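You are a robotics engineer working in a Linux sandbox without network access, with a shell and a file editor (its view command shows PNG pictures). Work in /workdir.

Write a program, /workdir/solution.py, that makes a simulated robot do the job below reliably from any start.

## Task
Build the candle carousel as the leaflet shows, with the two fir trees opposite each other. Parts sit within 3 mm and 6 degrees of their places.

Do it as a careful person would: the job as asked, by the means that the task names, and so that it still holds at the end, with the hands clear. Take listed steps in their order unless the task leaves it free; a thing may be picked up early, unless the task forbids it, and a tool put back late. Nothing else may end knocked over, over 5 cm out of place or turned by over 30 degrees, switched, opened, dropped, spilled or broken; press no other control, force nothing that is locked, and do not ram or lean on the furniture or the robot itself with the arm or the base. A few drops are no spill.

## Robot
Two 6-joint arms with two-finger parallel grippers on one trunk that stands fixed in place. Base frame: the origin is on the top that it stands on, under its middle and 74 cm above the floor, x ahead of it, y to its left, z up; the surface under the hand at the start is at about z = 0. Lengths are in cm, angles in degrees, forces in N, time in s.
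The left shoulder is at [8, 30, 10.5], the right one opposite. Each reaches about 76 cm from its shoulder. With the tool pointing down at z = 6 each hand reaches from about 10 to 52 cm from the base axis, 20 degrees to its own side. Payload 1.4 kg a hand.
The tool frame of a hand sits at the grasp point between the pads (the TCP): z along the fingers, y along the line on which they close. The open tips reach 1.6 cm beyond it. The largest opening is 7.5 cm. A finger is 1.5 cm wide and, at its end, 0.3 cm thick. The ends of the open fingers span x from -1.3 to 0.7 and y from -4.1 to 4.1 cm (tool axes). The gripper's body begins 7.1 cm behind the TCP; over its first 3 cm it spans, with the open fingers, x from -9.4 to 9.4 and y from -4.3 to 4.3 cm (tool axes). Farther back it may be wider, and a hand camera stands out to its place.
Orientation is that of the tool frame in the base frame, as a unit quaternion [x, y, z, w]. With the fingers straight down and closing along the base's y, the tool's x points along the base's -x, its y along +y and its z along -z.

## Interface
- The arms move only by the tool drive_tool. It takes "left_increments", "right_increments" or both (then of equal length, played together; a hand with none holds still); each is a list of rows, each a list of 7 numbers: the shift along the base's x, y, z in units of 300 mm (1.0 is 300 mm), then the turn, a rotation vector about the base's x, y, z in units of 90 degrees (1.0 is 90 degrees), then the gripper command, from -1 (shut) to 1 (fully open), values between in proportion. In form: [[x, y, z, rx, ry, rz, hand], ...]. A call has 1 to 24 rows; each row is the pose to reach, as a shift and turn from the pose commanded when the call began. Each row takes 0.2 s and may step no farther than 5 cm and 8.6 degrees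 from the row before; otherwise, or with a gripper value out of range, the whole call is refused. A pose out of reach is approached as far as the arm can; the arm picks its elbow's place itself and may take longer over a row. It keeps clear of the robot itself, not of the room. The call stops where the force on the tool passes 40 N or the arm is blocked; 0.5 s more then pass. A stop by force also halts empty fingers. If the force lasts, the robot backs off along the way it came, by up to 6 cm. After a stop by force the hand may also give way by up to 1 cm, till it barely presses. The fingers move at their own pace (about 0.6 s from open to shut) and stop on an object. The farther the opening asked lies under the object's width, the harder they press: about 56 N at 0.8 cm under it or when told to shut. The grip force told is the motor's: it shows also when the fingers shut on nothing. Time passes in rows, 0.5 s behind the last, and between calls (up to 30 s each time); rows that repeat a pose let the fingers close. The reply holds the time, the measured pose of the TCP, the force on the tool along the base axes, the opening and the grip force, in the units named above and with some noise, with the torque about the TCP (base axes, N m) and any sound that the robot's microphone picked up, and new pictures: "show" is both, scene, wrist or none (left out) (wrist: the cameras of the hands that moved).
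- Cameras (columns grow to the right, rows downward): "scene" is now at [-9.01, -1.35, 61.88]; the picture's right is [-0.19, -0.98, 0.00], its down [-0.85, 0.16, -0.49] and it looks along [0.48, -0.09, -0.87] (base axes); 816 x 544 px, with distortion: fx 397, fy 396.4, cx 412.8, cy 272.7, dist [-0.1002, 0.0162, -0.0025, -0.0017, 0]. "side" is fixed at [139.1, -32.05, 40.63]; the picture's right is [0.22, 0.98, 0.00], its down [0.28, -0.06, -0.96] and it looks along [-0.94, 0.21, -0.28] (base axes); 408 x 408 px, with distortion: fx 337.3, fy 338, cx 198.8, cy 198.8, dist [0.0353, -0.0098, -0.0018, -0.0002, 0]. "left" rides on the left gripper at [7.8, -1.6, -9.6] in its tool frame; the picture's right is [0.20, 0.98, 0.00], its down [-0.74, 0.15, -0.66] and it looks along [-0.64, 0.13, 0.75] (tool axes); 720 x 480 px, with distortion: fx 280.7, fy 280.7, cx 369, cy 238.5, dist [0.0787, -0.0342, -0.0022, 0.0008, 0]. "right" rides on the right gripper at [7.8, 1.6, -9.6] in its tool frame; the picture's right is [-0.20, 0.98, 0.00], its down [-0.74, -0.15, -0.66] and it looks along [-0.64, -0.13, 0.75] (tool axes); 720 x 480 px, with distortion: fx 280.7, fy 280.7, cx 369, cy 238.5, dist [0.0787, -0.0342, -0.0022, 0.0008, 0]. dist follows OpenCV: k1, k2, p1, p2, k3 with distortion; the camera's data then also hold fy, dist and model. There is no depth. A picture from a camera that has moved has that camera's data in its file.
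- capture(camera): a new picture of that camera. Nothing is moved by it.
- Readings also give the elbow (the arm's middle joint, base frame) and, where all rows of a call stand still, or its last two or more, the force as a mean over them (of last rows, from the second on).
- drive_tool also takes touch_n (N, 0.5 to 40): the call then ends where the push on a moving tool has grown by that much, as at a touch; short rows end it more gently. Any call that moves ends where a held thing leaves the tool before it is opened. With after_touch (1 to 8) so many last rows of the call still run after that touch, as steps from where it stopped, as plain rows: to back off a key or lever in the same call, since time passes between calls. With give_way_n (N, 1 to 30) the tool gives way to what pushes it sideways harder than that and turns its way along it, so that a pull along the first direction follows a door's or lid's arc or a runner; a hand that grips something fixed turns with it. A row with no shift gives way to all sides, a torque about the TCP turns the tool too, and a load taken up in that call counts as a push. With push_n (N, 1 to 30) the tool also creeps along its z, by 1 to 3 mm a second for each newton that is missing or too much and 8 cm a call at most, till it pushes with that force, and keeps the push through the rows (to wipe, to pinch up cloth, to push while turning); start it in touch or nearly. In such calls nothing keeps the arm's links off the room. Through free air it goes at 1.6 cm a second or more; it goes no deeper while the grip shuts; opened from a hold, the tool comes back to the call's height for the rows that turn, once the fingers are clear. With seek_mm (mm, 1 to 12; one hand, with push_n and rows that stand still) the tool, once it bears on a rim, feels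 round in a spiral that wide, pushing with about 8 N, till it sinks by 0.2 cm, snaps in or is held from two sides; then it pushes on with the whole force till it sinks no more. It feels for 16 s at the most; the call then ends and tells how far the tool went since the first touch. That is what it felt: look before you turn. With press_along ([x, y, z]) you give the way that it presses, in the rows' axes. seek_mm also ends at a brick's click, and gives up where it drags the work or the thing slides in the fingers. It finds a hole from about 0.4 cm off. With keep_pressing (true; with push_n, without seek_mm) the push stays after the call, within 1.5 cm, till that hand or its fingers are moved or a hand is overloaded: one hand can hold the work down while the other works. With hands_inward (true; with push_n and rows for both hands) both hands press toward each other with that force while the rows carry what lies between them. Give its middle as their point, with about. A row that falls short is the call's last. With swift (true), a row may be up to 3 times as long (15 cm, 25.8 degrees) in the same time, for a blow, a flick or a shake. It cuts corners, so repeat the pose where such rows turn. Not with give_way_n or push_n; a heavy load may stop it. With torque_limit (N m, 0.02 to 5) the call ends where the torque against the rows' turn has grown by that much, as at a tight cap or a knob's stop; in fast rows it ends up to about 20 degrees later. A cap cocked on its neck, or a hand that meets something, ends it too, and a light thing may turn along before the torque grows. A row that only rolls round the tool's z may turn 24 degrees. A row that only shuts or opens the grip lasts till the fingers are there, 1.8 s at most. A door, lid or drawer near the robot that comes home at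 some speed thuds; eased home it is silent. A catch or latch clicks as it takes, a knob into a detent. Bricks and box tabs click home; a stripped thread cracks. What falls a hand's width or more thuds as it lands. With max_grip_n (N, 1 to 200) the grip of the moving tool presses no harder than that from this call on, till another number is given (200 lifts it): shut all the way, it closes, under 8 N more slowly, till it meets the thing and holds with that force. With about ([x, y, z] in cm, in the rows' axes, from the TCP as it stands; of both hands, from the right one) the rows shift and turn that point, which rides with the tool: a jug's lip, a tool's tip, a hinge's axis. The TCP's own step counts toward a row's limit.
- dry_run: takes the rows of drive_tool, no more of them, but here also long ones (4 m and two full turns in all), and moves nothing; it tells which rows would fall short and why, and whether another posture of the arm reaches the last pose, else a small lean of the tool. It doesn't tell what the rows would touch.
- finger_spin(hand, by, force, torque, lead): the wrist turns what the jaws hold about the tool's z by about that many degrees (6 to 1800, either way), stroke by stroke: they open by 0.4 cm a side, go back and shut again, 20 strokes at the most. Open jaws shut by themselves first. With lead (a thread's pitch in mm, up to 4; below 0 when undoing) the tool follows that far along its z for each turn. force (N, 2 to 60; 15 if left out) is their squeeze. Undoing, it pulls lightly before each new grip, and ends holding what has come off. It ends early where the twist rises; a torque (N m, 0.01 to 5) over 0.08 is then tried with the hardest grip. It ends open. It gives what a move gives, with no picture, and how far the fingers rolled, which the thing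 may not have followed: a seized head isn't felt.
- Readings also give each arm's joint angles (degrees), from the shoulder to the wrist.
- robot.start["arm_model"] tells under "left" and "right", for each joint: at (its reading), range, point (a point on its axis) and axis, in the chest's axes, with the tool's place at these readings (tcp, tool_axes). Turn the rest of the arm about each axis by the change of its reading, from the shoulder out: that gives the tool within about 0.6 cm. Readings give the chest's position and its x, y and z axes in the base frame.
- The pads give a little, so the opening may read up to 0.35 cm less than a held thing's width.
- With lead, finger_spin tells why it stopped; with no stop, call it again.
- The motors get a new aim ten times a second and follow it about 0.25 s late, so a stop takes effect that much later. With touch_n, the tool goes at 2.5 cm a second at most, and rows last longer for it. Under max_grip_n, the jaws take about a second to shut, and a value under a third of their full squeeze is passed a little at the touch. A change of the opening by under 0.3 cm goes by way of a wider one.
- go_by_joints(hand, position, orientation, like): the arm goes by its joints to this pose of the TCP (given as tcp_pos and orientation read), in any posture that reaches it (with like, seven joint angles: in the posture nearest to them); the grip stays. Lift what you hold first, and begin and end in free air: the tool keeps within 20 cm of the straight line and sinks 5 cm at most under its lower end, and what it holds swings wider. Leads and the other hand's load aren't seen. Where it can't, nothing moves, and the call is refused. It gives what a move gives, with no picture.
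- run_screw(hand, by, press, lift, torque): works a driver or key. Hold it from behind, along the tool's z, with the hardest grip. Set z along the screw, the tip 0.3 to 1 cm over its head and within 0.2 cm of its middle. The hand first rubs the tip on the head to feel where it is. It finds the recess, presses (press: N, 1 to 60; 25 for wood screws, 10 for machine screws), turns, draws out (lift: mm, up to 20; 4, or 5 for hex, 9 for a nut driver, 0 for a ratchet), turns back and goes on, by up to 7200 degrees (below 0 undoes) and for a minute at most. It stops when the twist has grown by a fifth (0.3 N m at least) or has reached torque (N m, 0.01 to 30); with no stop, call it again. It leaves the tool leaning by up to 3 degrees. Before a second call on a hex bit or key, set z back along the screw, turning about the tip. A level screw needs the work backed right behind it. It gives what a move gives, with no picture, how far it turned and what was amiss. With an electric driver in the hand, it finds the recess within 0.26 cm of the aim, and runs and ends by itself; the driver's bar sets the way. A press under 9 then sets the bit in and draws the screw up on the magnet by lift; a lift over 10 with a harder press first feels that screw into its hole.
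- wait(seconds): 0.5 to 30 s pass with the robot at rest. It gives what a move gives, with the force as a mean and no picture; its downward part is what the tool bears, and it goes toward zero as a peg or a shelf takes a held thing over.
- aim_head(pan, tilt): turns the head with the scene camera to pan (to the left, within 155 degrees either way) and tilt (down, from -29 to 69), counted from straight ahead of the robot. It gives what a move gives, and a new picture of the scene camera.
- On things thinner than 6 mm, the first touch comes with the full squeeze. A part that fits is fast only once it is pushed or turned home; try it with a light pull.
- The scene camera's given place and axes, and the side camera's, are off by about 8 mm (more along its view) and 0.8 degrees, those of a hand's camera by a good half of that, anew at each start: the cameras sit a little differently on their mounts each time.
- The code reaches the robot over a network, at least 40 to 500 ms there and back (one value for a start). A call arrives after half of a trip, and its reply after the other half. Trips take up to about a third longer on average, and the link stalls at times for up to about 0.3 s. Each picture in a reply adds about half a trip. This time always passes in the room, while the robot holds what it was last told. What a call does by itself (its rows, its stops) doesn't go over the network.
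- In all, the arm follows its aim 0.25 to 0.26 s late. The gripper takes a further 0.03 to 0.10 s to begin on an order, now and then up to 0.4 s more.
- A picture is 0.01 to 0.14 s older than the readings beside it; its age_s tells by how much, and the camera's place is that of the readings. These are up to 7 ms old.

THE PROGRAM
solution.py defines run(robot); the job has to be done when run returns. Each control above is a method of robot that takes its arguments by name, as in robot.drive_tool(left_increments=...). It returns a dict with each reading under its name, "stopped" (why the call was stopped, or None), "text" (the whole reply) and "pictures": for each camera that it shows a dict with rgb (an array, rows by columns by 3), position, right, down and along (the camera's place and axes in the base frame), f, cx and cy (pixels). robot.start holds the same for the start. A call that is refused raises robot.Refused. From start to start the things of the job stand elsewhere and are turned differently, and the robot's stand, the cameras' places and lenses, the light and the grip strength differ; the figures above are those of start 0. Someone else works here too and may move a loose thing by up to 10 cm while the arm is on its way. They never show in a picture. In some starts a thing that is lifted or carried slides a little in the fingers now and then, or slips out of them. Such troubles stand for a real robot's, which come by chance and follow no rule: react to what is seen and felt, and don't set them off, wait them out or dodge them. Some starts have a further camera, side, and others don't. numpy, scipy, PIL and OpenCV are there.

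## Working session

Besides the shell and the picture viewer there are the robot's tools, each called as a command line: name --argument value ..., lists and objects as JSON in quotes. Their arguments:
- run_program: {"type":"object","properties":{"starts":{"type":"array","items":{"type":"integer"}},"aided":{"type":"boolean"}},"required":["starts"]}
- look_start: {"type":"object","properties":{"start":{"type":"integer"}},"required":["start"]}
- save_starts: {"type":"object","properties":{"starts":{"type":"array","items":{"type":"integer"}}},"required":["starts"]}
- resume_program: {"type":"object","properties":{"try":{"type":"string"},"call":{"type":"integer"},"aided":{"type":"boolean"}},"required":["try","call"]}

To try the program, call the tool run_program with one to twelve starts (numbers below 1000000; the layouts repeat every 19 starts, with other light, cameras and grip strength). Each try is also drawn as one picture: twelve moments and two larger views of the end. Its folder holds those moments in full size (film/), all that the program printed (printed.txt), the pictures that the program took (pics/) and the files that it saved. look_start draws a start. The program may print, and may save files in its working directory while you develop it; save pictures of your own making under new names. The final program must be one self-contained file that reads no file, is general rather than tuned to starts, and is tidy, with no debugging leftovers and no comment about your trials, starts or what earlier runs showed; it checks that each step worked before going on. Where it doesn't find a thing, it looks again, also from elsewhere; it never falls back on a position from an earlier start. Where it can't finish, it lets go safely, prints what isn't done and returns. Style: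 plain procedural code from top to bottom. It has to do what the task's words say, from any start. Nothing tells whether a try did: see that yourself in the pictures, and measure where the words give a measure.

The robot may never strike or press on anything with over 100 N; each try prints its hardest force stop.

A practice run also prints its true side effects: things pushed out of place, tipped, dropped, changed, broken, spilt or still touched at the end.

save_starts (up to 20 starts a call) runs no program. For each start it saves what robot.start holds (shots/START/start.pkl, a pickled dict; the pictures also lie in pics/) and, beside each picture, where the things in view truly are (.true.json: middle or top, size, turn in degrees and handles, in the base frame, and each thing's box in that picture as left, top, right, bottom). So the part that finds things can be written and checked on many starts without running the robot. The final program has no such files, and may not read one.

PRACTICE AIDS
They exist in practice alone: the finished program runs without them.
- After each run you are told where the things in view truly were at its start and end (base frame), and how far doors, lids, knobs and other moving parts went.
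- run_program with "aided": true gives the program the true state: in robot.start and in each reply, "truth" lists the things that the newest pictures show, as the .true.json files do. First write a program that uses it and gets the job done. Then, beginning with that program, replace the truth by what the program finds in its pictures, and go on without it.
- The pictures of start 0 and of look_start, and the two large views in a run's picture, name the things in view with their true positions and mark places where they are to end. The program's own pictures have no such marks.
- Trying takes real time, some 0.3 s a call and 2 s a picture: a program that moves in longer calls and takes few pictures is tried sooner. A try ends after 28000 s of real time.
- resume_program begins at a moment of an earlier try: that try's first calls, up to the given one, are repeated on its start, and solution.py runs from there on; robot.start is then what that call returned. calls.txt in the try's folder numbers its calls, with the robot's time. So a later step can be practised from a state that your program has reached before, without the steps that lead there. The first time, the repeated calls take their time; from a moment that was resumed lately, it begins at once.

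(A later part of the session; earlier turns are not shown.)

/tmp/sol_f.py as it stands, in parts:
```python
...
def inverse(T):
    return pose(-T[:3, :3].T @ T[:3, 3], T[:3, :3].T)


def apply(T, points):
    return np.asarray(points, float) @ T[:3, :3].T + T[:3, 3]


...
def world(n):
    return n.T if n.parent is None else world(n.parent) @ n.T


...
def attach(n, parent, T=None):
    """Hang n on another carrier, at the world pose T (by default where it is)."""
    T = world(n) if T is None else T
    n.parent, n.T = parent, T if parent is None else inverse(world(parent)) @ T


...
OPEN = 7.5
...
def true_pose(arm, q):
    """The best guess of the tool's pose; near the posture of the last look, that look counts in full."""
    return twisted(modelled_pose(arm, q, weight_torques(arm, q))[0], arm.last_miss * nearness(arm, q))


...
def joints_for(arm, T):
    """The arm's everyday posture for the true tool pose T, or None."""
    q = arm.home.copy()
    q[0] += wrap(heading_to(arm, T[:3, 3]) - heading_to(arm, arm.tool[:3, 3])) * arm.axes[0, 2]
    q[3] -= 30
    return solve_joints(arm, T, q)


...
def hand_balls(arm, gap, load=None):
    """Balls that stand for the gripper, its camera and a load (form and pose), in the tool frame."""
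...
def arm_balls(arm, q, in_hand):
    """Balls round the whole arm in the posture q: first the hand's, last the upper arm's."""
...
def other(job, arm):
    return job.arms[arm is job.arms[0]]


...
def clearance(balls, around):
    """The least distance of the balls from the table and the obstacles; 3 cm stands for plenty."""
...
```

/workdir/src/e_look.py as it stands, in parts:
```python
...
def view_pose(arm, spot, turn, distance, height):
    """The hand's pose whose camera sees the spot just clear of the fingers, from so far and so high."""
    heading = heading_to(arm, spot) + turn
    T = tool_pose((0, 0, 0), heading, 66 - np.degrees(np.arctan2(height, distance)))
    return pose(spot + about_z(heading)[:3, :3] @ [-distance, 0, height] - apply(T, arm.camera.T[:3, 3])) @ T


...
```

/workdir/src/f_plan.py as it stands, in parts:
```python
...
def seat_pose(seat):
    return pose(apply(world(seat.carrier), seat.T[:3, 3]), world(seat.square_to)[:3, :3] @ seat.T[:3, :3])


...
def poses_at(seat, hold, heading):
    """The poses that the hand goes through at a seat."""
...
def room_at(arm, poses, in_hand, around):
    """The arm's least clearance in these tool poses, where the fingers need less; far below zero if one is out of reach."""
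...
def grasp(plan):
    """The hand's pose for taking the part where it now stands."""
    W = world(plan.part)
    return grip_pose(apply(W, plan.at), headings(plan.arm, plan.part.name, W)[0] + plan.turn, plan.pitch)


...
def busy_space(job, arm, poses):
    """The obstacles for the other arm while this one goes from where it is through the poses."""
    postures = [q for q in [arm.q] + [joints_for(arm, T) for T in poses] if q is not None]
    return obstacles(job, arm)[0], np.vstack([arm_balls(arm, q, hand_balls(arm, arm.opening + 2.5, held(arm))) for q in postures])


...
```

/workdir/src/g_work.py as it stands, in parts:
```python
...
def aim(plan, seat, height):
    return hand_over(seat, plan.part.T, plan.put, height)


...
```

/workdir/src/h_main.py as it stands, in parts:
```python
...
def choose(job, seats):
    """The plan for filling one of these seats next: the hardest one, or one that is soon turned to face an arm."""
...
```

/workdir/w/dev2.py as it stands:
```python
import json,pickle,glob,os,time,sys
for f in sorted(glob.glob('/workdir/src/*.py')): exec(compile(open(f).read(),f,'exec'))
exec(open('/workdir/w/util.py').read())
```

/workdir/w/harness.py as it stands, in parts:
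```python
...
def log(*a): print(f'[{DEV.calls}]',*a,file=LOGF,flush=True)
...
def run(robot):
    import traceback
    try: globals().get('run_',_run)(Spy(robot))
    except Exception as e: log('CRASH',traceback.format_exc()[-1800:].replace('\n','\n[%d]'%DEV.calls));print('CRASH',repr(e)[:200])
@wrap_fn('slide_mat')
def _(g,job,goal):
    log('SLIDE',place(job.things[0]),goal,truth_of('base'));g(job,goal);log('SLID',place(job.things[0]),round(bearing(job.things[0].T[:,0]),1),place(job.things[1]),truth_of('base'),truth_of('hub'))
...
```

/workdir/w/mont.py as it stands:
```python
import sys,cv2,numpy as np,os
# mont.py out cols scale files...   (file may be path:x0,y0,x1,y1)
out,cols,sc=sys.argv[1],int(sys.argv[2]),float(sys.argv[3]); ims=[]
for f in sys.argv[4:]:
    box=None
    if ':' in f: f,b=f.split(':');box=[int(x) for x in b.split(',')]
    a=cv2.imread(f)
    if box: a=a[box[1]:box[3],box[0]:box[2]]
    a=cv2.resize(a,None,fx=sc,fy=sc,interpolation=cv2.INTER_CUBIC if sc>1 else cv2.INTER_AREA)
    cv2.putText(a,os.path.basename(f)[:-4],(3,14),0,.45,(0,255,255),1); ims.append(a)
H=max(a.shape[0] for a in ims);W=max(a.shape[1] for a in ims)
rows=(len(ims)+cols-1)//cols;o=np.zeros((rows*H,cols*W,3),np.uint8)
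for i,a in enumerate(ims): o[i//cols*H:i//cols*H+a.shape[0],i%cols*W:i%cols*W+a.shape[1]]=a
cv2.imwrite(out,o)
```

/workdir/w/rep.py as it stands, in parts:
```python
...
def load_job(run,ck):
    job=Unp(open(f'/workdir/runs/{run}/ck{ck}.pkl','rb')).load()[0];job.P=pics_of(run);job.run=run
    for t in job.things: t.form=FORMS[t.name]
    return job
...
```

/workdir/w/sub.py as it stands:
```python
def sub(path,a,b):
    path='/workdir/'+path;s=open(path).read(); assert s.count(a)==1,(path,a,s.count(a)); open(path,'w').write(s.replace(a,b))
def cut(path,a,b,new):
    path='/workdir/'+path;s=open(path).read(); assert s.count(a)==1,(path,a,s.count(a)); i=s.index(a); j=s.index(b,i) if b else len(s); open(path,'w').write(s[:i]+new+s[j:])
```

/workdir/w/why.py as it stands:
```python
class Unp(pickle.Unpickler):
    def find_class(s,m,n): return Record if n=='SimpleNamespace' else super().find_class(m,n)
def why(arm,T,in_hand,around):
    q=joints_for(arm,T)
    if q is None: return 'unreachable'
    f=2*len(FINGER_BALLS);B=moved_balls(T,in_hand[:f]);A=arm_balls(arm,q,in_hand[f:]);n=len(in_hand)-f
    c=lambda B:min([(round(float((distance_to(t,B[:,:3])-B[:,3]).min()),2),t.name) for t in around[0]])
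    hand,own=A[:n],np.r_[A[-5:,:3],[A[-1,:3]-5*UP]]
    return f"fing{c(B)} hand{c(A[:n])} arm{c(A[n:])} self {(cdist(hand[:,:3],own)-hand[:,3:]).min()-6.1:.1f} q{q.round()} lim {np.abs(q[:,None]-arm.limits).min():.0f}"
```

```bash
cd /workdir; w/lg 022_start12 16 60 | cut -c1-230; echo; w/lg 022_start5 16 400 | grep -v "^\[.*check\|press" | cut -c1-200
```

```text
[18] check [((.61) 354 'base') ((.62) 22 'vane')]
[21] check [((.6) 266 'base') ((.64) 162 'turntable')]
[22] MAP0 [40.35 -8.66] mat .06 base .00 stan .09 turn .09 rack .21 vane .17 vane .21 vane .26 rack .16 vane .13 vane .16 vane .20 cros .21 hub .19 cand .21 cand .29 cand .19 cand .16 pill .
[22] MAP [40.35 -8.64] mat .03 base .00 stan .07 turn .09 rack .03 vane .05 vane .04 vane .01 rack .02 vane .03 vane .07 vane .06 cros .02 hub .03 cand .04 cand .07 cand .04 cand .04 pill .0
[22] DRAG base right [40.35 -8.64 .7] <[41.0 -9.9 2.8] 135 t0 [.7 4.8]>
[24] drag base[-.02 -.02 0.].0 s0.54/1014
[26] shut right 2.03 34.7
[27] follow drag [.04 .43 .06 .23 -.46 2.02] [7.5 1.9 -2.5]
[28] follow drag [-.15 .66 .11 .35 -.53 2.31] [3.0 5.0 -1.1]
[31] DRAGGED short [.22 -.24 -0.] <[39.2 -12.1 2.8] 139 t0 [.7 4.8]>
[32] bring_base_back base[.01 -.17 0.]1.9 s0.16/1040
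[32] BASE [38.12 -13.6 .7] -61.76 <[39.2 -12.1 2.8] 139 t0 [.7 4.8]>
[34] DRAG base right [38.12 -13.6 .7] <[39.2 -12.1 2.8] 139 t0 [.7 4.8]>
[36] drag base[-.03 -.05 0.].4 s0.15/1052
[38] shut right 1.98 38.5
[39] follow drag [-1.81 -2.27 -.09 -4.69 4.25 -3.05] [-15.3 -9.5 15.6]
[40] STOPPED drive_tool stopped in row 5 (right hand): the force on the tool passed its limit at 40 N (the readings are from after the stop); the commanded pose is now the measured one ['sto
[40] CRASH Traceback (most recent call last):
[40] File "solution.py" line 2136 in run
[40] try: globals().get('run_',_run)(Spy(robot))
[40] ~~~~~~~~~~~~~~~~~~~~~~~~~~^^^^^^^^^^^^
[40] File "solution.py" line 2168 in run_
[40] go_to_rest(job);bring_base_back(job);log('BASE',place(job.things[1]),bearing(job.things[1].T[:,0]),truth_of('base'))
[40] ~~~~~~~~~~~~~~~^^^^^
[40] File "solution.py" line 1912 in bring_base_back
[40] base.T = pose(-drag(job arm base poses[0] CUP_WIDTH move)) @ move @ base.T
[40] ~~~~^^^^^^^^^^^^^^^^^^^^^^^^^^^^^^^^^^^^^^^^^^^
[40] File "solution.py" line 2062 in <lambda>
[40] def d(f): g=globals()[name];globals()[name]=lambda *a,**k:f(g,*a,**k)
[40] ~^^^^^^^^^^
[40] File "solution.py" line 2156 in _
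[40] log('DRAG',thing.name,arm.side,place(thing),truth_of('base'));r=g(job,arm,thing,G,w,move);log('DRAGGED short',r,truth_of('base'));return r
[40] ~^^^^^^^^^^^^^^^^^^^^^^^^
[40] File "solution.py" line 1860 in drag
[40] follow(job arm pose_line(sent target .35))
[40] ~~~~~~^^^^^^^^^^^^^^^^^^^^^^^^^^^^^^^^^^^^^^^^^
[40] File "solution.py" line 2062 in <lambda>
[40] def d(f): g=globals()[name];globals()[name]=lambda *a,**k:f(g,*a,**k)
[40] ~^^^^^^^^^^
[40] File "solution.py" line 2143 in _
[40] r=g(job,arm,poses);f=sys._getframe(2).f_code.co_name
[40] File "solution.py" line 1052 in follow
[40] raise Trouble(f"the {arm.side} arm was stopped: {stop}")
[40]<run_path>.Trouble: the right arm was stopped: stopped in row 5 (right hand): the force on the tool passed its limit at 40 N (the readings are from after the stop); the commanded pose is
[40]

[22] MAP0 [42.22 -9.05] mat .06 base .00 stan .08 turn .08 rack .14 vane .09 vane .14 vane .18 rack .15 vane .12 vane .15 vane .17 cros .18 hub .14 cand .26 cand .19 cand .16 cand .17 pill .
[22] MAP [42.22 -9.04] mat .04 base .00 stan .05 turn .09 rack .02 vane .04 vane .06 vane .06 rack .03 vane .03 vane .02 vane .02 cros .03 hub .04 cand .08 cand .02 cand .02 cand .03 pill .0
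[22] DRAG base right [42.22 -9.04 .7] <[41.0 -9.9 2.8] 135 t0 [.7 4.8]>
[25] drag base[-0. -.02 0.].1 s0.53/990
[28] shut right 2.02 40.6
[29] follow drag [-1.17 .93 .27 1.79 2.34 2.55] [-9.3 3.4 5.0]
[30] follow drag [-1.89 1.32 .48 2.72 3.13 2.95] [-10.0 1.1 3.4]
[31] follow drag [-1.71 1.36 .31 2.35 2.32 3.31] [-8.6 2.5 2.7]
[34] DRAGGED short [-.07 -.14 -0.] <[44.7 -13.6 2.8] 157 t0 [.7 4.8]>
[35] bring_base_back base[-.44 .25 0.]1.6 s0.53/1053
[35] BASE [45.86 -12.69 .7] -22.81 <[44.7 -13.6 2.8] 157 t0 [.7 4.8]>
[37] DRAG base right [45.86 -12.69 .7] <[44.7 -13.6 2.8] 157 t0 [.7 4.8]>
[39] drag base[-.01 0. 0.].0 s0.53/1102
[41] shut right 2.07 40.2
[42] follow drag [.13 -2.02 .06 -3.31 -.94 -3.85] [-.5 -5.9 4.9]
[43] follow drag [-.03 -3. .06 -5.32 -.63 -4.08] [-3.3 -7.9 4.1]
[44] follow drag [-.05 -3.03 .08 -5.91 -.73 -3.55] [-3.2 -8.5 3.7]
[47] DRAGGED short [.02 .2 -0.] <[41.2 -11.9 2.8] 126 t0 [.7 4.8]>
[48] bring_base_back base[.08 -1.71 0.]9.8 s0.52/1088
[48] BASE [42.28 -10.96 .7] -54.30 <[41.2 -11.9 2.8] 126 t0 [.7 4.8]>
[48] PLAN turntable [24.6 -2.1] right pitch 55 turn 0 at .0 put 28 room 1.6 seat [42.3 -11.]
[51] look_at turnt[-.09 .06 0.].0 s0.71/135
[52] look_at turnt[0. 0. 0.].8 s0.70/156
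[54] look_at turnt[.04 -.04 0.]3.9 s0.57/389
[55] look_at turnt[.03 .04 0.].1 s0.68/361
[57] take_hold turnt[0. .01 0.].0 s0.63/452
[60] take_hold turnt[0. 0. 0.].0 s0.62/450
[61] shut right 1.39 30.7
[63] look_at_load turnt[0. -.06 .1].6 s0.63/398
[63] lifted b0.23 z3.09 a0.5
[68] look_at_load base[.09 -0. 0.].0 s0.48/1062 turnt[.01 0. -.05].2 s0.60/597
[73] look_at_seat base[.01 0. 0.].0 s0.48/1098 turnt[-0. 0. .01].1 s0.60/614
[78] look_at_seat base[0. -0. 0.].0 s0.47/1099 turnt[0. 0. .01].0 s0.60/614
[83] look_at base[.01 -.02 0.].0 s0.51/1138 turnt[.19 .03 -.3]2.4 s0.61/630
[88] sits base[0. -0. 0.].0 s0.50/926 turnt[.05 -.04 -.04]1.4 s0.65/612
[88] SITS turntable b0.01 z-.00 a0.1 <[41.2 -11.9 11.7] 106 t0 [3.1 20.2]> t 157.7 real 314
[88] PLAN pillar [16.8 3.6] right pitch 35 turn 0 at .0 put 31 room 1.58 seat [46.4 -16.5]
[90] FIND AGAIN base ['scene'] False [42.4 -11. .7] [42.4 -11. .7] <[41.2 -11.9 2.8] 126 t0 [.7 4.8]>
[93] FIND AGAIN base ['scene'] True [42.4 -11. .7] [42.4 -11.1 .7] <[41.2 -11.9 2.8] 126 t0 [.7 4.8]>
[94] look_at pilla[0. 0. 0.].0 s0.00/0
[97] look_at pilla[-.05 .08 0.].0 s0.60/174
[99] take_hold pilla[.02 0. 0.].0 s0.51/160
[102] take_hold pilla[-0. -0. 0.].0 s0.53/159
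[103] shut right 1.41 24.7
[105] look_at_load pilla[.08 -0. -.27].2 s0.59/126
[105] lifted b0.39 z2.48 a0.2
[110] look_at_load base[-.03 .1 0.].0 s0.49/1275 pilla[-.01 .01 .08].8 s0.60/188
[115] look_at_seat base[.01 0. 0.].0 s0.50/1300 pilla[.02 .01 -.01].5 s0.57/184
[120] look_at base[-.01 -0. 0.].0 s0.50/1327 pilla[.03 .01 -.06].4 s0.58/165
[125] sits base[.01 -0. 0.].0 s0.50/1240 pilla[.01 .07 .01].1 s0.57/290
[125] SITS pillar b0.03 z0.02 a0.2 <[45.2 -17.5 10.3] 93 t0 [3.3 17.2]> t 239.2 real 466
[125] PLAN pillar [12.4 7.8] left pitch 35 turn 0 at .0 put -48 room 1.6 seat [38.4 -5.5]
[129] look_at pilla[.09 .04 0.].0 s0.57/123
[131] look_at pilla[-.01 -.07 0.].0 s0.58/204
[133] take_hold pilla[-.02 0. 0.].0 s0.59/164
[134] shut left 1.36 24.9
[136] look_at_load pilla[.01 .02 -.15].8 s0.53/127
[136] lifted b0.18 z2.34 a0.6
[141] look_at_load base[-.03 -.01 0.].0 s0.53/1074 pilla[.01 .02 .1].7 s0.60/162
[146] look_at_seat base[-.01 -0. 0.].0 s0.53/1090 pilla[-.03 -0. .02].4 s0.59/163
[151] look_at base[-0. -0. 0.].0 s0.52/1118 pilla[.01 -.01 -.02].3 s0.63/140
[156] sits base[.01 0. 0.].1 s0.53/1020 pilla[-.06 .01 -.01].5 s0.60/246
[156] SITS pillar b0.08 z-.02 a0.0 <[45.2 -17.5 10.3] 93 t0 [3.3 17.2]> <[37.3 -6.4 10.3] 161 t0 [3.3 17.2]> t 287.4 real 571
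[156] PLAN crossbar [25.6 9.6] left pitch 45 turn 0 at -2.0 put -54 room .66 seat [42.4 -11.]
[159] look_at cross[-0. .01 0.].2 s0.69/143
[161] look_at cross[.01 .01 0.].1 s0.58/320
[164] take_hold cross[-.03 .01 0.].0 s0.56/384
[166] take_hold cross[0. 0. 0.].0 s0.58/386
[167] shut left 2.29 30.5
[169] look_at_load cross[-.03 .02 .01].5 s0.58/342
[169] lifted b0.01 z2.35 a0.6
[169] TROUBLE out of the left arm's reach
[175] look_at_load cross[0. 0. 0.].1 s0.54/502
[180] look_at_seat cross[-0. -0. -0.].1 s0.58/500
[183] look_at_seat cross[0. -0. 0.].0 s0.57/500
[188] look_at cross[-0. 0. 0.].1 s0.58/504
[191] PLAN crossbar [25.7 9.4] left pitch 50 turn 0 at -4.0 put -54 room .58 seat [42.4 -11.]
[196] look_at cross[-.12 .1 -0.].0 s0.70/121
[198] look_at cross[0. -.01 0.].2 s0.58/328
[200] take_hold cross[.07 -.09 0.].0 s0.51/324
[203] take_hold cross[.01 0. 0.].0 s0.50/340
[204] shut left 2.29 30.5
[206] look_at_load cross[.05 .03 -0.].6 s0.61/334
[206] lifted b0.12 z2.31 a0.8
[210] FIND AGAIN candle ['scene'] False [37.9 17.1 .7] [37.9 17.1 .7]
[213] FIND AGAIN candle ['scene'] True [37.9 17.1 .7] [37.8 17.1 .7]
[215] look_at_load turnt[0. -0. -0.].1 s0.65/20 cross[.08 0. -.11].5 s0.56/346
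[222] look_at_seat turnt[0. -0. 0.].1 s0.69/8 cross[-.01 0. .04].3 s0.55/413
[227] look_at_seat turnt[-0. -0. -0.].0 s0.65/8 cross[-.06 0. .08].2 s0.55/416
[232] look_at_seat turnt[-0. .01 0.].5 s0.57/18 cross[-.01 -0. 0.].2 s0.55/417
[237] look_at_seat turnt[-0. 0. -0.].1 s0.60/15 cross[0. -0. 0.].1 s0.54/416
[241] look_at turnt[-0. -0. -0.].1 s0.57/13 cross[.08 -.01 -.12].2 s0.54/415
[243] look_at turnt[0. -0. 0.].1 s0.63/12 cross[-.02 0. .03].0 s0.54/418
[249] look_at_seat turnt[0. -0. 0.].1 s0.58/15 cross[-.06 .01 .08].1 s0.55/418
[253] look_at turnt[-0. -0. 0.].3 s0.64/8 cross[-0. 0. -0.].0 s0.56/421
[259] look_at_seat turnt[0. 0. 0.].3 s0.49/23 cross[.01 0. 0.].0 s0.56/418
[264] look_at_seat turnt[-0. 0. -0.].1 s0.54/18 cross[-0. -0. -0.].1 s0.54/418
[268] look_at turnt[0. 0. 0.].2 s0.71/6 cross[-0. 0. -.01].1 s0.57/418
[273] look_at_seat turnt[-0. 0. 0.].3 s0.65/13 cross[0. 0. 0.].0 s0.55/416
[277] look_at turnt[-0. -0. -0.].1 s0.64/10 cross[-.01 -0. -.01].2 s0.55/418
[279] look_at turnt[-0. 0. 0.].0 s0.63/10 cross[-0. 0. -0.].0 s0.55/419
[285] look_at_seat turnt[-0. 0. 0.].1 s0.63/12 cross[.01 0. -0.].1 s0.55/416
[289] look_at turnt[0. 0. 0.].4 s0.62/10 cross[-.01 0. 0.].1 s0.55/417
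[294] look_at turnt[-.01 -0. 0.].6 s0.68/7 cross[-.01 -0. -.01].1 s0.54/416
[296] look_at turnt[-0. -0. 0.].0 s0.64/9 cross[0. -0. -0.].0 s0.55/414
[302] look_at_seat turnt[0. -0. -0.].3 s0.66/12 cross[0. -0. 0.].0 s0.54/414
[306] look_at turnt[-0. -0. 0.].0 s0.55/13 cross[-.01 -0. -.01].2 s0.55/420
[312] look_at_seat turnt[0. -0. -0.].4 s0.62/14 cross[0. 0. 0.].1 s0.54/414
[316] look_at turnt[-0. -0. -0.].4 s0.55/13 cross[-0. -0. -0.].1 s0.55/416
[318] look_at turnt[-0. 0. 0.].3 s0.52/15 cross[-0. -0. -0.].0 s0.55/416
[323] look_at_seat turnt[0. 0. 0.].4 s0.60/13 cross[0. 0. 0.].1 s0.55/416
[327] look_at turnt[0. 0. 0.].2 s0.70/8 cross[-0. -0. -.01].1 s0.55/419
[327] TROUBLE the crossbar does not go in
[335] look_at_load cross[.01 .01 -0.].1 s0.57/501
[340] look_at_seat cross[0. -0. -.01].0 s0.53/490
[343] look_at_seat cross[-0. -0. 0.].2 s0.54/489
[348] look_at cross[-.08 -.01 -.07]1.2 s0.55/481
[354] look_at_seat cross[.01 .01 -0.].4 s0.53/490
[357] look_at_seat cross[0. 0. 0.].1 s0.54/495
[362] look_at cross[-.08 -.01 -.07]1.2 s0.54/486
[365] PLAN crossbar [25.9 9.] left pitch 40 turn 0 at .0 put -54 room .3 seat [42.5 -11.]
[370] look_at cross[.14 -.05 -0.].1 s0.69/123
[372] look_at cross[.03 .03 -0.].2 s0.58/234
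[373] STOPPED drive_tool stopped in row 5 (left hand): the force on the tool passed its limit at 40 N (the readings are from after the stop); the commanded pose is now the measured one ['sto
[373] TROUBLE the left arm was stopped: stopped in row 5 (left hand): the force on the tool passed its limit at 40 N (the readings are from after the stop); the commanded pose is now the mea
[373] CRASH **k:f(g,*a,**k)
[373] ~^^^^^^^^^^
[373] File "solution.py" line 2143 in _
[373] r=g(job,arm,poses);f=sys._getframe(2).f_code.co_name
[373] File "solution.py" line 1052 in follow
[373] raise Trouble(f"the {arm.side} arm was stopped: {stop}")
[373]<run_path>.Trouble: the left arm was stopped: stopped in row 5 (left hand): the force on the tool passed its limit at 40 N (the readings are from after the stop); the commanded pose is 
[373]
[373]During handling of the above exception another exception occurred:
[373]
[373]Traceback (most recent call last):
[373] File "solution.py" line 2136 in run
[373] try: globals().get('run_',_run)(Spy(robot))
[373] ~~~~~~~~~~~~~~~~~~~~~~~~~~^^^^^^^^^^^^
[373] File "solution.py" line 2172 in run_
[373] while any(s.part is None for s in step): fill_a_seat(job,[s for s in step if s.part is None])
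[373] ~~~~~~~~~~~^^^^^^^^^^^^^^^^^^^^^^^^^^^^^^^^^^^^^^^^^
[373] File "solution.py" line 2062 in <lambda>
[373] def d(f): g=globals()[name];globals()[name]=lambda *a,**k:f(g,*a,**k)
[373] ~^^^^^^^^^^
[373] File "solution.py" line 2103 in _
[373] ~^^^^^^^^^^^
[373] File "solution.py" line 1999 in fill_a_seat
[373] recover(job plan)
[373] ~~~~~~~^^^^^^^^^^^
[373] File "solution.py" line 2062 in <lambda>
[373] def d(f): g=globals()[name];globals()[name]=lambda *a,**k:f(g,*a,**k)
[373] ~^^^^^^^^^^
[373] File "solution.py" line 2161 in _
[373] if DEV.troubles>2: log('TROUBLE',sys.exc_info()[1]);raise KeyError('enough')
[373] ^^^^^^^^^^^^^^^^^^^^^^^^
[373]KeyError: 'enough'
[373]
```

```bash
cd /workdir; python3 - <<'E'
exec(open('/workdir/w/sub.py').read())
sub('w/harness.py',"log('CRASH',traceback.format_exc()[-1800:].replace('\\n','\\n[%d]'%DEV.calls))","log('CRASH',repr(e)[:150],[(f.name,f.lineno) for f in traceback.extract_tb(e.__traceback__) if f.name not in('_','<lambda>')])")
E
cat w/lg; grep -n "PLAN\|SITS\|NOT SIT\|TROUBLE\|SLID\|TURNED\|FIND\|DRAG" runs/022_start14/log.txt | cut -d: -f2- | cut -c1-200; echo;  grep -n "PLAN\|SITS\|NOT SIT\|TROUBLE\|SLID\|TURNED\|FIND\|DRAG" runs/022_start18/log.txt | cut -d: -f2- | cut -c1-200
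```

```text
#!/bin/bash
# lg RUNDIR [from] [to]: compact log
python3 - "$@" <<'P'
import sys,re
d=sys.argv[1];a=int(sys.argv[2]) if len(sys.argv)>2 else 13;b=int(sys.argv[3]) if len(sys.argv)>3 else 9999;looks=len(sys.argv)>4
for l in open(f'/workdir/runs/{d}/log.txt'):
    m=re.match(r'\[(\d+)\]',l)
    if not m or not a<=int(m[1])<=b or (' look ' in l and not looks) or 'CHECKP' in l: continue
    l=re.sub(r'np\.float64|array','',l);l=re.sub(r'(\d\.\d\d)\d+',r'\1',l);l=re.sub(r'\b0\.(\d)',r'.\1',l);l=re.sub(r' +',' ',l).replace('[ ','[').replace(' ]',']').replace(', ',' ')
    print(l.rstrip()[:190])
P
[9] FIND AGAIN vane ['scene'] False [ 75.2 -22.5   1.1] [ 75.2 -22.5   1.1] 
[12] FIND AGAIN vane ['scene'] True [ 75.2 -22.5   1.1] [ 75.2 -22.2   0.7] 
[25] PLAN turntable [22.8 -2.9] right pitch 55 turn 0 at 0.0 put 30 room 1.6 seat [40.4 -9.9]
[58] SITS turntable b0.03 z-0.01 a0.2 <[41.0, -9.9, 11.7] 107 t0 [3.1, 20.2]> t 129.8 real 239
[58] PLAN pillar [15.   2.8] right pitch 35 turn 0 at 0.0 put 33 room 1.58 seat [ 45.3 -14.6]
[92] SITS pillar b0.02 z0.02 a0.2 <[45.9, -14.7, 10.3] 94 t0 [3.3, 17.2]> t 193.7 real 340
[92] PLAN pillar [10.7  7. ] left pitch 35 turn 0 at 0.0 put -50 room 1.6 seat [35.6 -5. ]
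[129] SITS pillar b0.05 z0.02 a0.1 <[45.9, -14.7, 10.3] 94 t0 [3.3, 17.2]> <[36.2, -5.1, 10.3] 164 t0 [3.3, 17.2]> t 259.9 real 469
[129] PLAN crossbar [23.8  8.8] left pitch 45 turn 0 at -2.0 put -45 room 0.66 seat [40.4 -9.8]
[184] SITS crossbar b0.11 z-0.02 a0.9 <[41.1, -10.0, 16.6] 135 t0 [16.0, 17.2]> t 352.8 real 656
[184] PLAN hub [58.5 -7.3] right pitch 35 turn -24 at 0.0 put 30 room 1.52 seat [40.5 -9.8]
[218] SITS hub b0.04 z-0.04 a0.4 <[41.0, -10.0, 21.1] 166 t0 [18.6, 23.5]> t 413.1 real 775
[218] SLIDE [42.53 -7.7   0.7 ] [35.45 -0.64  0.7 ] <[41.0, -9.9, 2.8] 135 t0 [0.7, 4.8]>
[221] DRAG rack right [ 59.96 -27.8    0.7 ] <[41.0, -9.9, 2.8] 135 t0 [0.7, 4.8]>
[233] DRAGGED short [-0.82  2.04  0.  ] <[36.0, -4.5, 2.8] 132 t0 [0.7, 4.8]>
[236] DRAG rack right [ 53.91 -23.22   0.7 ] <[36.0, -4.5, 2.8] 132 t0 [0.7, 4.8]>
[246] DRAGGED short [-0.51  1.17  0.  ] <[34.9, -4.0, 2.8] 131 t0 [0.7, 4.8]>
[249] DRAG rack right [ 52.55 -23.1    0.7 ] <[34.9, -4.0, 2.8] 131 t0 [0.7, 4.8]>
[259] DRAGGED short [-0.54  0.84  0.  ] <[34.6, -3.8, 2.8] 131 t0 [0.7, 4.8]>
[260] SLID [36.21 -1.75  0.7 ] 131.0 [34.01 -3.78  0.7 ] <[34.6, -3.8, 2.8] 131 t0 [0.7, 4.8]> <[34.5, -3.9, 21.1] 162 t0 [18.6, 23.5]>
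[260] PLAN vane [ 47.6 -17.7] right pitch 48 turn 0 at 1.6 put 42 room 0.71 seat [32.3 -5.3]
[300] SITS vane b0.08 z0.07 a3.9  t 571.5 real 1104
[312] TURNED hub 50 51 <[34.6, -4.0, 21.1] 172 t2 [18.4, 23.7]> <[34.7, -4.1, 21.1] -139 t3 [18.4, 23.7]>
[312] PLAN vane [ 52.1 -23. ] right pitch 44 turn 0 at 1.6 put 42 room 0.6 seat [32.5 -5.5]
[436] TROUBLE out of the right arm's reach
[469] TURNED hub -26 -25 <[35.6, -3.7, 21.0] -114 t4 [18.3, 23.7]> <[34.8, -4.0, 21.1] -140 t3 [18.4, 23.7]>
[469] PLAN vane [ 52.2 -23.2] right pitch 44 turn 0 at 1.6 put 41 room 0.68 seat [32.5 -5.4]
[604] TROUBLE the vane does not go in
[707]    log('TROUBLE',sys.exc_info()[1]);g(job,plan)

[22] PLAN turntable [23.8 -3.5] right pitch 55 turn 0 at 0.0 put 29 room 1.6 seat [ 41.4 -10.4]
[64] SITS turntable b0.02 z-0.01 a0.2 <[41.0, -9.9, 11.7] 107 t0 [3.1, 20.2]> t 101.5 real 223
[64] PLAN pillar [16.   2.2] right pitch 35 turn 0 at 0.0 put 32 room 1.58 seat [ 46.2 -15.1]
[94] SITS pillar b0.02 z0.02 a0.2 <[45.9, -14.7, 10.3] 95 t0 [3.3, 17.2]> t 147.5 real 307
[94] PLAN pillar [11.7  6.4] left pitch 35 turn 0 at 0.0 put -49 room 1.6 seat [36.6 -5.6]
[126] SITS pillar b0.05 z0.01 a0.1 <[45.9, -14.7, 10.3] 95 t0 [3.3, 17.2]> <[36.2, -5.1, 10.3] 162 t0 [3.3, 17.2]> t 195.1 real 392
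[126] PLAN crossbar [24.8  8.2] left pitch 45 turn 0 at -2.0 put -45 room 0.66 seat [ 41.4 -10.4]
[140] FIND AGAIN candle ['scene'] False [33.3 19.6  0.7] [33.3 19.6  0.7] 
[143] FIND AGAIN candle ['scene'] True [33.3 19.6  0.7] [33.2 19.6  0.7] 
[177] NOT SITTING crossbar b0.22 z-0.11 a6.4 <[41.0, -10.0, 16.6] 135 t0 [16.0, 17.2]> t 272.7 real 578
[317] NOT SITTING crossbar b0.64 z0.60 a4.8 <[41.0, -9.2, 17.8] 134 t9 [17.0, 18.6]> t 381.0 real 1002
[491] NOT SITTING crossbar b0.46 z1.19 a13.7 <[40.1, -10.6, 17.7] 126 t9 [16.9, 18.5]> t 516.4 real 1465
[491] PLAN hub [59.5 -7.9] right pitch 35 turn 0 at 0.0 put 28 room 1.6 seat [ 41.3 -11.2]
[637] TROUBLE the hub does not go in
[656] PLAN hub [59.6 -7.9] left pitch 52 turn 0 at 0.0 put -50 room 1.6 seat [ 41.2 -11.8]
[760] TROUBLE the hub does not go in
[765] FIND AGAIN base ['scene'] True [ 41.8 -12.    0.7] [ 41.3 -10.9   0.7] <[40.9, -10.3, 2.8] 132 t0 [0.7, 4.8]>
[793] PLAN hub [59.9 -8.2] right pitch 45 turn 36 at 0.0 put 29 room 1.5 seat [ 41.6 -10.1]
[967] SITS hub b0.07 z-0.00 a1.2 <[41.0, -11.3, 21.0] 103 t3 [18.4, 23.7]> t 973.7 real 2714
[967] SLIDE [43.54 -8.28  0.7 ] [36.45 -1.23  0.7 ] <[40.9, -10.3, 2.8] 132 t0 [0.7, 4.8]>
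[970] DRAG rack right [ 61.   -28.35   0.7 ] <[40.9, -10.3, 2.8] 132 t0 [0.7, 4.8]>
[982] DRAGGED short [-0.87  2.    0.  ] <[35.8, -5.1, 2.8] 130 t0 [0.7, 4.8]>
[985] DRAG rack right [ 55.12 -23.93   0.7 ] <[35.8, -5.1, 2.8] 130 t0 [0.7, 4.8]>
[995] DRAGGED short [-0.24  0.91  0.  ] <[34.5, -4.2, 2.8] 129 t0 [0.7, 4.8]>
[998] DRAG rack right [ 53.47 -23.39   0.7 ] <[34.5, -4.2, 2.8] 129 t0 [0.7, 4.8]>
[1009] DRAGGED short [-0.71  0.75  0.  ] <[34.5, -4.2, 2.8] 129 t0 [0.7, 4.8]>
[1010] SLID [37.17 -2.23  0.7 ] 131.7 [35.26 -5.43  0.7 ] <[34.5, -4.2, 2.8] 129 t0 [0.7, 4.8]> <[34.5, -5.2, 21.0] 100 t3 [18.4, 23.7]>
[1010] PLAN vane [ 48.7 -18.1] right pitch 48 turn 0 at 1.6 put 39 room 0.71 seat [33.4 -7.2]
[1099] SITS vane b0.05 z0.07 a2.9  t 1163.5 real 3179
[1099] PLAN vane [ 53.4 -23.3] right pitch 44 turn 0 at 1.6 put 17 room 0.67 seat [33.3 -6.1]
[1134] SITS vane b0.05 z0.08 a3.0  t 1217.1 real 3320
[1146] TURNED hub 66 66 <[35.0, -5.0, 21.0] 151 t4 [18.3, 23.8]> <[34.9, -5.0, 21.0] -143 t4 [18.3, 23.7]>
[1146] PLAN vane [ 58.  -28.6] right pitch 44 turn 0 at 1.6 put 37 room 0.51 seat [33.7 -6.9]
[1218] SITS vane b0.05 z0.07 a3.3  t 1344.9 real 3700
[1227] TROUBLE the fingers did not close on the hub
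[1227] CRASH (c)[:,0]);t=truth_of(c.name);g(job,c,a);log('TURNED',c.name,round(a),round(wrap(bearing(world(c)[:,0])-y)),t,truth_of(c.name))
[1227]    if DEV.troubles>2: log('TROUBLE',sys.exc_info()[1]);raise KeyError('enough')
```

```bash
cd /workdir; w/lg 022_start18 143 185 1 | cut -c1-170; ls runs/022_start18/v17*; python3 w/mont.py w/a.png 2 0.6 runs/022_start18/v172l.jpg runs/022_start18/v172r.jpg runs/022_start18/v177l.jpg runs/022_start18/v177r.jpg
```

```text
[143] FIND AGAIN candle ['scene'] True [33.3 19.6 .7] [33.2 19.6 .7]
[145] look look_at_load left found 395 of 613 moved [.01 -.05 .13 -.66 -.39 -.11] rest [-.01 -.02 .08 -.63 -.32 -.1]
[145] look look_at_load right found 421 of 661 moved [-.18 .08 .21 .52 -.6 -.44] rest [-.15 .07 .14 .49 -.48 -.43]
[145] look_at_load turnt[0. 0. 0.].0 s0.00/0 cross[0. -0. 0.].3 s0.61/335
[152] look look_at_seat left found 354 of 610 moved [-.15 -.06 -.24 .19 .2 -.23] rest [-.13 -.06 -.2 .11 .12 -.22]
[152] look look_at_seat right found 490 of 774 moved [-0. .02 0. -.03 .07 .03] rest [-.12 .07 .1 .42 -.32 -.38]
[152] look_at_seat turnt[-0. 0. -0.].2 s0.53/15 cross[0. -.01 0.].0 s0.57/394
[156] look look_at_seat left found 351 of 596 moved [-.02 .02 .07 -.01 -.07 -.04] rest [-.12 -.04 -.1 .07 .01 -.24]
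[156] look look_at_seat right found 493 of 773 moved [0. -.01 0. -0. -.02 0.] rest [-.1 .05 .07 .39 -.27 -.36]
[156] look_at_seat turnt[0. -0. 0.].3 s0.57/11 cross[0. .01 -0.].1 s0.59/392
[157] press b0.09 z0.92 a0.3 > .1 > b0.07 z0.02 a0.1 [3.2 -4.3 3.3]
[158] press b0.07 z0.02 a0.1 > -.5 > b0.07 z-.47 a0.0 [1.8 -2.4 2.4]
[160] look look_at left found 348 of 617 moved [.03 .01 -.02 -.05 -.04 .09] rest [-.07 -.03 -.1 .01 -.04 -.13]
[160] look look_at right found 490 of 772 moved [-0. .01 .02 -.01 .02 -.02] rest [-.09 .05 .06 .35 -.21 -.36]
[160] look_at turnt[0. 0. -0.].1 s0.44/18 cross[-0. -0. -0.].0 s0.57/394
[162] look look_at left found 348 of 614 moved [0. 0. -.01 -.02 0. 0.] rest [-.06 -.02 -.1 -.01 -.05 -.12]
[162] look look_at right found 493 of 772 moved [.01 -0. -0. -0. 0. -0.] rest [-.07 .04 .04 .33 -.18 -.34]
[162] look_at turnt[-0. -0. 0.].1 s0.49/16 cross[0. 0. 0.].0 s0.57/394
[167] look look_at_seat left found 373 of 650 moved [.07 .06 -.13 -.31 .19 .02] rest [.02 .04 -.21 -.32 .14 -.09]
[167] look look_at_seat right found 491 of 754 moved [-.02 .01 -.02 -.01 -.05 -.01] rest [-.07 .05 .01 .29 -.2 -.34]
[167] look_at_seat base[0. .03 0.].1 s0.67/16 cross[0. -0. 0.].0 s0.60/373
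[168] press b0.09 z1.33 a0.4 > .65 > b0.02 z0.62 a0.3 [3.7 -2.6 1.1]
[169] press b0.02 z0.62 a0.3 > -.03 > b0.09 z0.19 a0.2 [-.3 -.9 -.8]
[170] press b0.09 z0.19 a0.2 > -.46 > b0.12 z-.08 a0.8 [3.8 -3.0 3.3]
[172] look look_at left found 402 of 719 moved [-.15 -.09 .14 .29 -.31 .13] rest [-.12 -.05 -.06 0. -.17 .04]
[172] look look_at right found 459 of 724 moved [-.03 .01 -.02 -.03 -.07 -0.] rest [-.09 .05 -.01 .25 -.25 -.33]
[172] look_at base[-0. .01 0.].6 s0.67/27 cross[-.01 -0. -.02].4 s0.56/369
[177] look sits left found 561 of 937 moved [-.12 -.12 -.05 .17 -.18 -.06] rest [-.22 -.16 -.11 .18 -.33 -.02]
[177] look sits right found 447 of 724 moved [.07 -.15 -.03 .2 .04 .13] rest [-.02 -.1 -.05 .43 -.19 -.18]
[177] sits base[.07 -.01 0.].5 s0.57/5 cross[.08 .03 -.25]6.0 s0.64/376
[177] NOT SITTING crossbar b0.22 z-.11 a6.4 <[41.0 -10.0 16.6] 135 t0 [16.0 17.2]> t 272.7 real 578
[179] look take_hold left found 394 of 790 moved [-.06 .04 .13 .08 -.2 .17] rest [-.25 -.11 .02 .25 -.5 .14]
[179] take_hold base[-.03 .04 0.].4 s0.67/23 cross[.29 .18 -.11]6.6 s0.54/346
[182] look take_hold left found 402 of 812 moved [.16 .12 -.01 -.3 .37 -.2] rest [-.09 .01 .01 -.04 -.12 -.05]
[182] take_hold base[0. .04 0.].1 s0.70/24 cross[.05 .02 .05]2.7 s0.51/364
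[183] shut left 2.31 33.0
runs/022_start18/v172l.jpg
runs/022_start18/v172r.jpg
runs/022_start18/v177l.jpg
runs/022_start18/v177r.jpg
runs/022_start18/v179l.jpg
```

View /workdir/w/a.png

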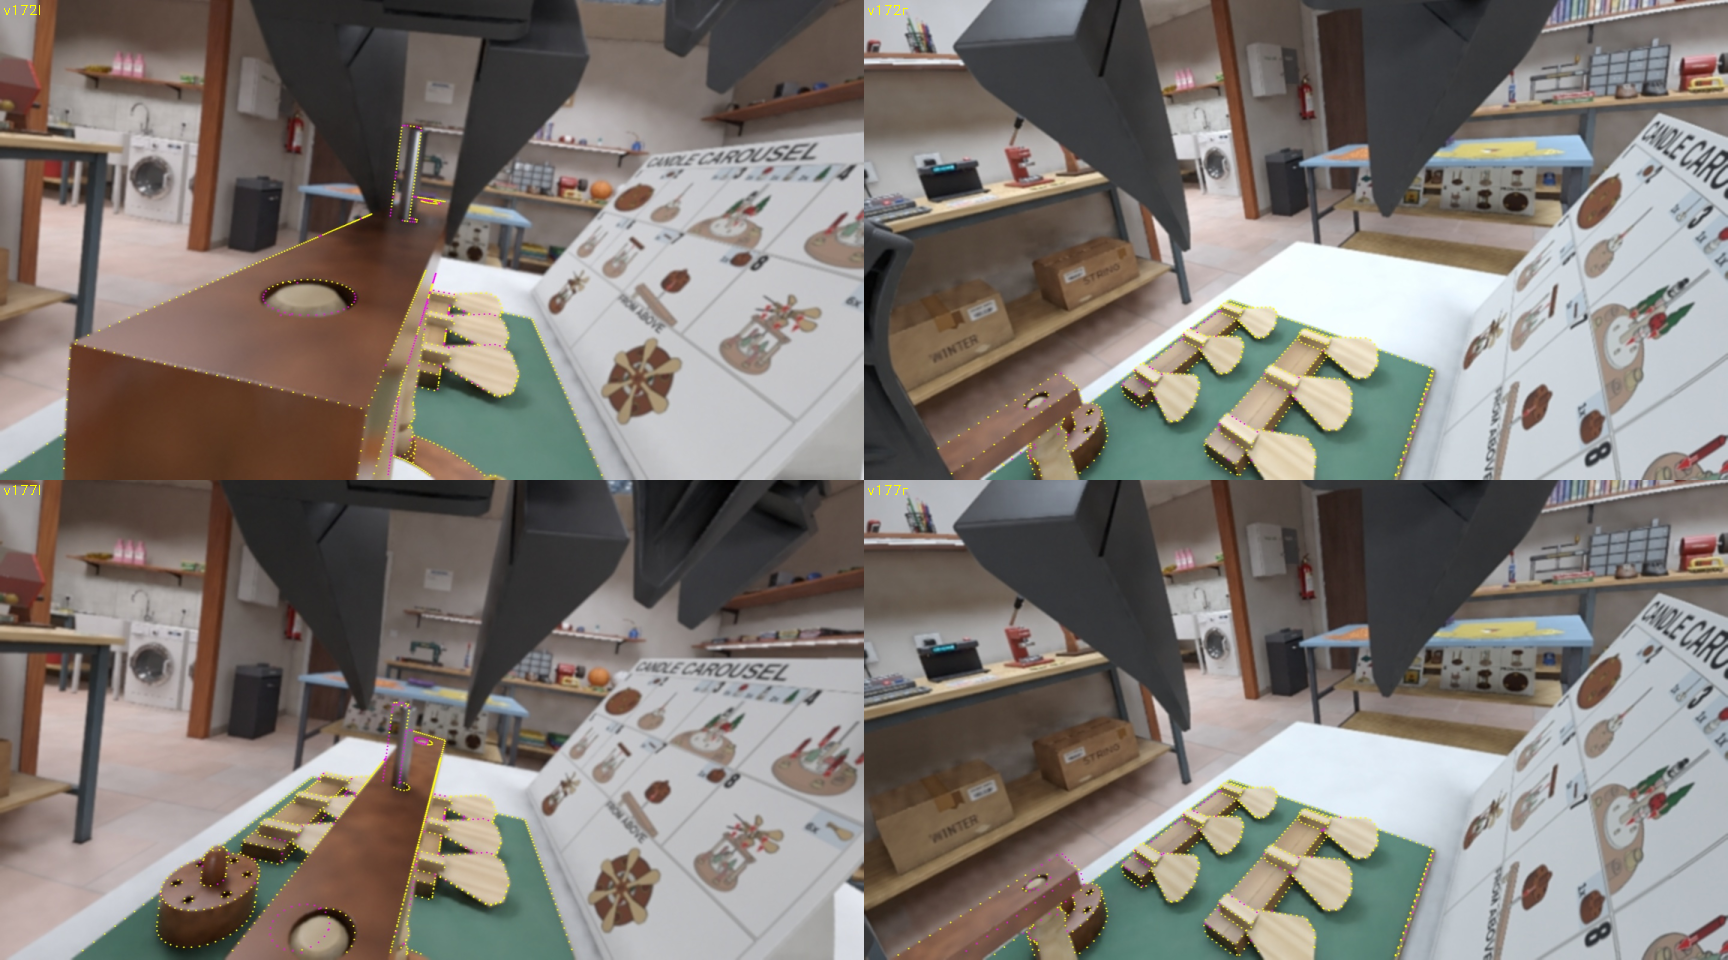

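```bash
cd /workdir; export OMP_NUM_THREADS=1
cat > /tmp/t1.py <<'E'
exec(open('/workdir/w/rep.py').read())
job=load_job('022_start18',126);plan=choose(job,job.steps[4]);seat=plan.seat;worker=plan.arm;arm=other(job,worker)
part=plan.part;hold=inverse(grasp(plan))@world(part);attach(part,worker.hand);part.T=hold;worker.load=part;worker.opening=0
poses=poses_at(seat,hold,plan.put);worker.q=joints_for(worker,aim(plan,seat.first,2));worker.hand.T=true_pose(worker,worker.q)
spot=apply(seat_pose(seat.first),(0,0,.65));around=busy_space(job,worker,poses)
for turn in (0,15,-15,30,-30,45,-45):
  for d in (17,21,26,32):
    print(turn,d,end=': ')
    for h in (-2,2,5,9):
        T=view_pose(arm,spot,turn,d,h);q=joints_for(arm,T)
        print(f"{room_at(arm,[T],hand_balls(arm,OPEN),around):.1f}",'' if q is None else f"(e{q[2]:.0f} w{q[3]:.0f} o{clearance(arm_balls(arm,q,hand_balls(arm,OPEN)),([],around[1])):.1f})",end=' | ')
    print()
print(arm.limits)
E
python3 /tmp/t1.py; python3 w/mont.py w/a.png 3 0.42 $(ls runs/021_start3/v4[67]*r.jpg | head -1) $(ls runs/021_start17/v4[67]*r.jpg | head -1) runs/022_start5/v227r.jpg runs/022_start5/v227l.jpg runs/022_start5/v241l.jpg $(ls runs/022_start14/v1[56]*r.jpg | head -1)
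```

```text
0 17: -5.7 (e133 w6 o-2.3) | -7.3 (e113 w28 o-2.9) | -7.2 (e98 w44 o-2.9) | -9.6 (e78 w65 o-3.8) | 
0 21: 3.0 (e136 w14 o1.3) | 1.6 (e119 w31 o0.6) | 1.3 (e106 w44 o0.5) | 0.3 (e87 w62 o0.1) | 
0 26: 3.0 (e137 w25 o3.0) | 3.0 (e123 w38 o3.0) | 3.0 (e111 w48 o3.0) | 2.6 (e95 w62 o3.0) | 
0 32: 2.1 (e137 w40 o3.0) | 3.0 (e124 w48 o3.0) | 3.0 (e114 w56 o3.0) | 2.1 (e100 w67 o3.0) | 
15 17: -3.2 (e130 w7 o-1.3) | -4.5 (e110 w31 o-1.8) | -5.3 (e95 w47 o-2.1) | -7.3 (e74 w68 o-3.5) | 
15 21: 3.0 (e132 w15 o2.1) | 3.0 (e115 w34 o1.5) | 3.0 (e102 w48 o1.3) | 0.9 (e83 w65 o0.4) | 
15 26: 3.0 (e133 w27 o3.0) | 3.0 (e118 w42 o3.0) | 3.0 (e106 w53 o3.0) | 2.1 (e90 w67 o3.0) | 
15 32: 2.9 (e129 w51 o3.0) | 2.9 (e117 w59 o3.0) | 2.2 (e107 w66 o3.0) | 1.2 (e93 w76 o3.0) | 
-15 17: -4.4 (e131 w8 o-1.8) | -7.4 (e112 w31 o-2.9) | -8.9 (e97 w46 o-3.6) | -11.6 (e77 w66 o-4.7) | 
-15 21: 2.7 (e133 w16 o1.1) | 0.6 (e117 w34 o0.3) | -1.1 (e104 w47 o-0.4) | -3.1 (e86 w64 o-1.2) | 
-15 26: 3.0 (e134 w28 o3.0) | 3.0 (e120 w42 o3.0) | 3.0 (e108 w52 o3.0) | 2.2 (e93 w66 o3.0) | 
-15 32: 2.6 (e130 w52 o3.0) | 2.9 (e118 w59 o3.0) | 2.3 (e109 w65 o3.0) | 1.3 (e95 w75 o3.0) | 
30 17: -0.5 (e121 w14 o-0.2) | -4.0 (e101 w40 o-1.6) | -5.1 (e86 w56 o-2.0) | -6.6 (e65 w75 o-3.1) | 
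30 21: 2.1 (e121 w24 o3.0) | 3.0 (e104 w45 o2.0) | 2.6 (e91 w58 o1.7) | 1.3 (e73 w74 o0.8) | 
30 26: 0.9 (e118 w44 o3.0) | 0.9 (e104 w57 o3.0) | 1.5 (e94 w66 o3.0) | 0.9 (e78 w79 o3.0) | 
30 32: -1.4 (e109 w80 o3.0) | -0.4 (e99 w82 o3.0) | -0.1 (e91 w86 o3.0) | -9.0  | 
-30 17: -3.6 (e125 w14 o-1.4) | -9.3 (e106 w39 o-3.7) | -11.3 (e91 w54 o-4.5) | -13.6 (e72 w73 o-5.4) | 
-30 21: 2.8 (e124 w25 o1.1) | -1.5 (e108 w45 o-0.6) | -4.9 (e96 w57 o-2.0) | -6.9 (e79 w73 o-2.8) | 
-30 26: 2.1 (e121 w45 o3.0) | 3.0 (e108 w58 o2.8) | 2.2 (e97 w66 o2.2) | 1.0 (e82 w78 o0.8) | 
-30 32: 0.3 (e111 w85 o3.0) | 0.3 (e102 w85 o3.0) | -9.0  | -9.0  | 
45 17: -4.0 (e104 w36 o-1.6) | -3.4 (e86 w58 o-1.3) | -3.7 (e72 w71 o-1.8) | -9.0  | 
45 21: 2.1 (e99 w55 o1.9) | 2.1 (e85 w67 o1.6) | 1.1 (e74 w77 o2.0) | -9.0  | 
45 26: 0.1 (e91 w82 o3.0) | 0.4 (e81 w84 o3.0) | -9.0  | -9.0  | 
45 32: -9.0  | -9.0  | -9.0  | -9.0  | 
-45 17: -7.8 (e109 w37 o-3.1) | -12.8 (e92 w57 o-5.3) | -13.1 (e80 w69 o-6.6) | -13.1 (e61 w85 o-6.0) | 
-45 21: -4.0 (e104 w57 o-1.6) | -5.8 (e91 w68 o-3.2) | -9.9 (e80 w76 o-4.6) | -9.0  | 
-45 26: -9.0  | -9.0  | -9.0  | -9.0  | 
-45 32: -9.0  | -9.0  | -9.0  | -9.0  | 
[[-148.  173.]
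 [ -88.  118.]
 [   2.  175.]
 [ -88.   88.]
 [   2.  178.]
 [-118.  118.]]
```

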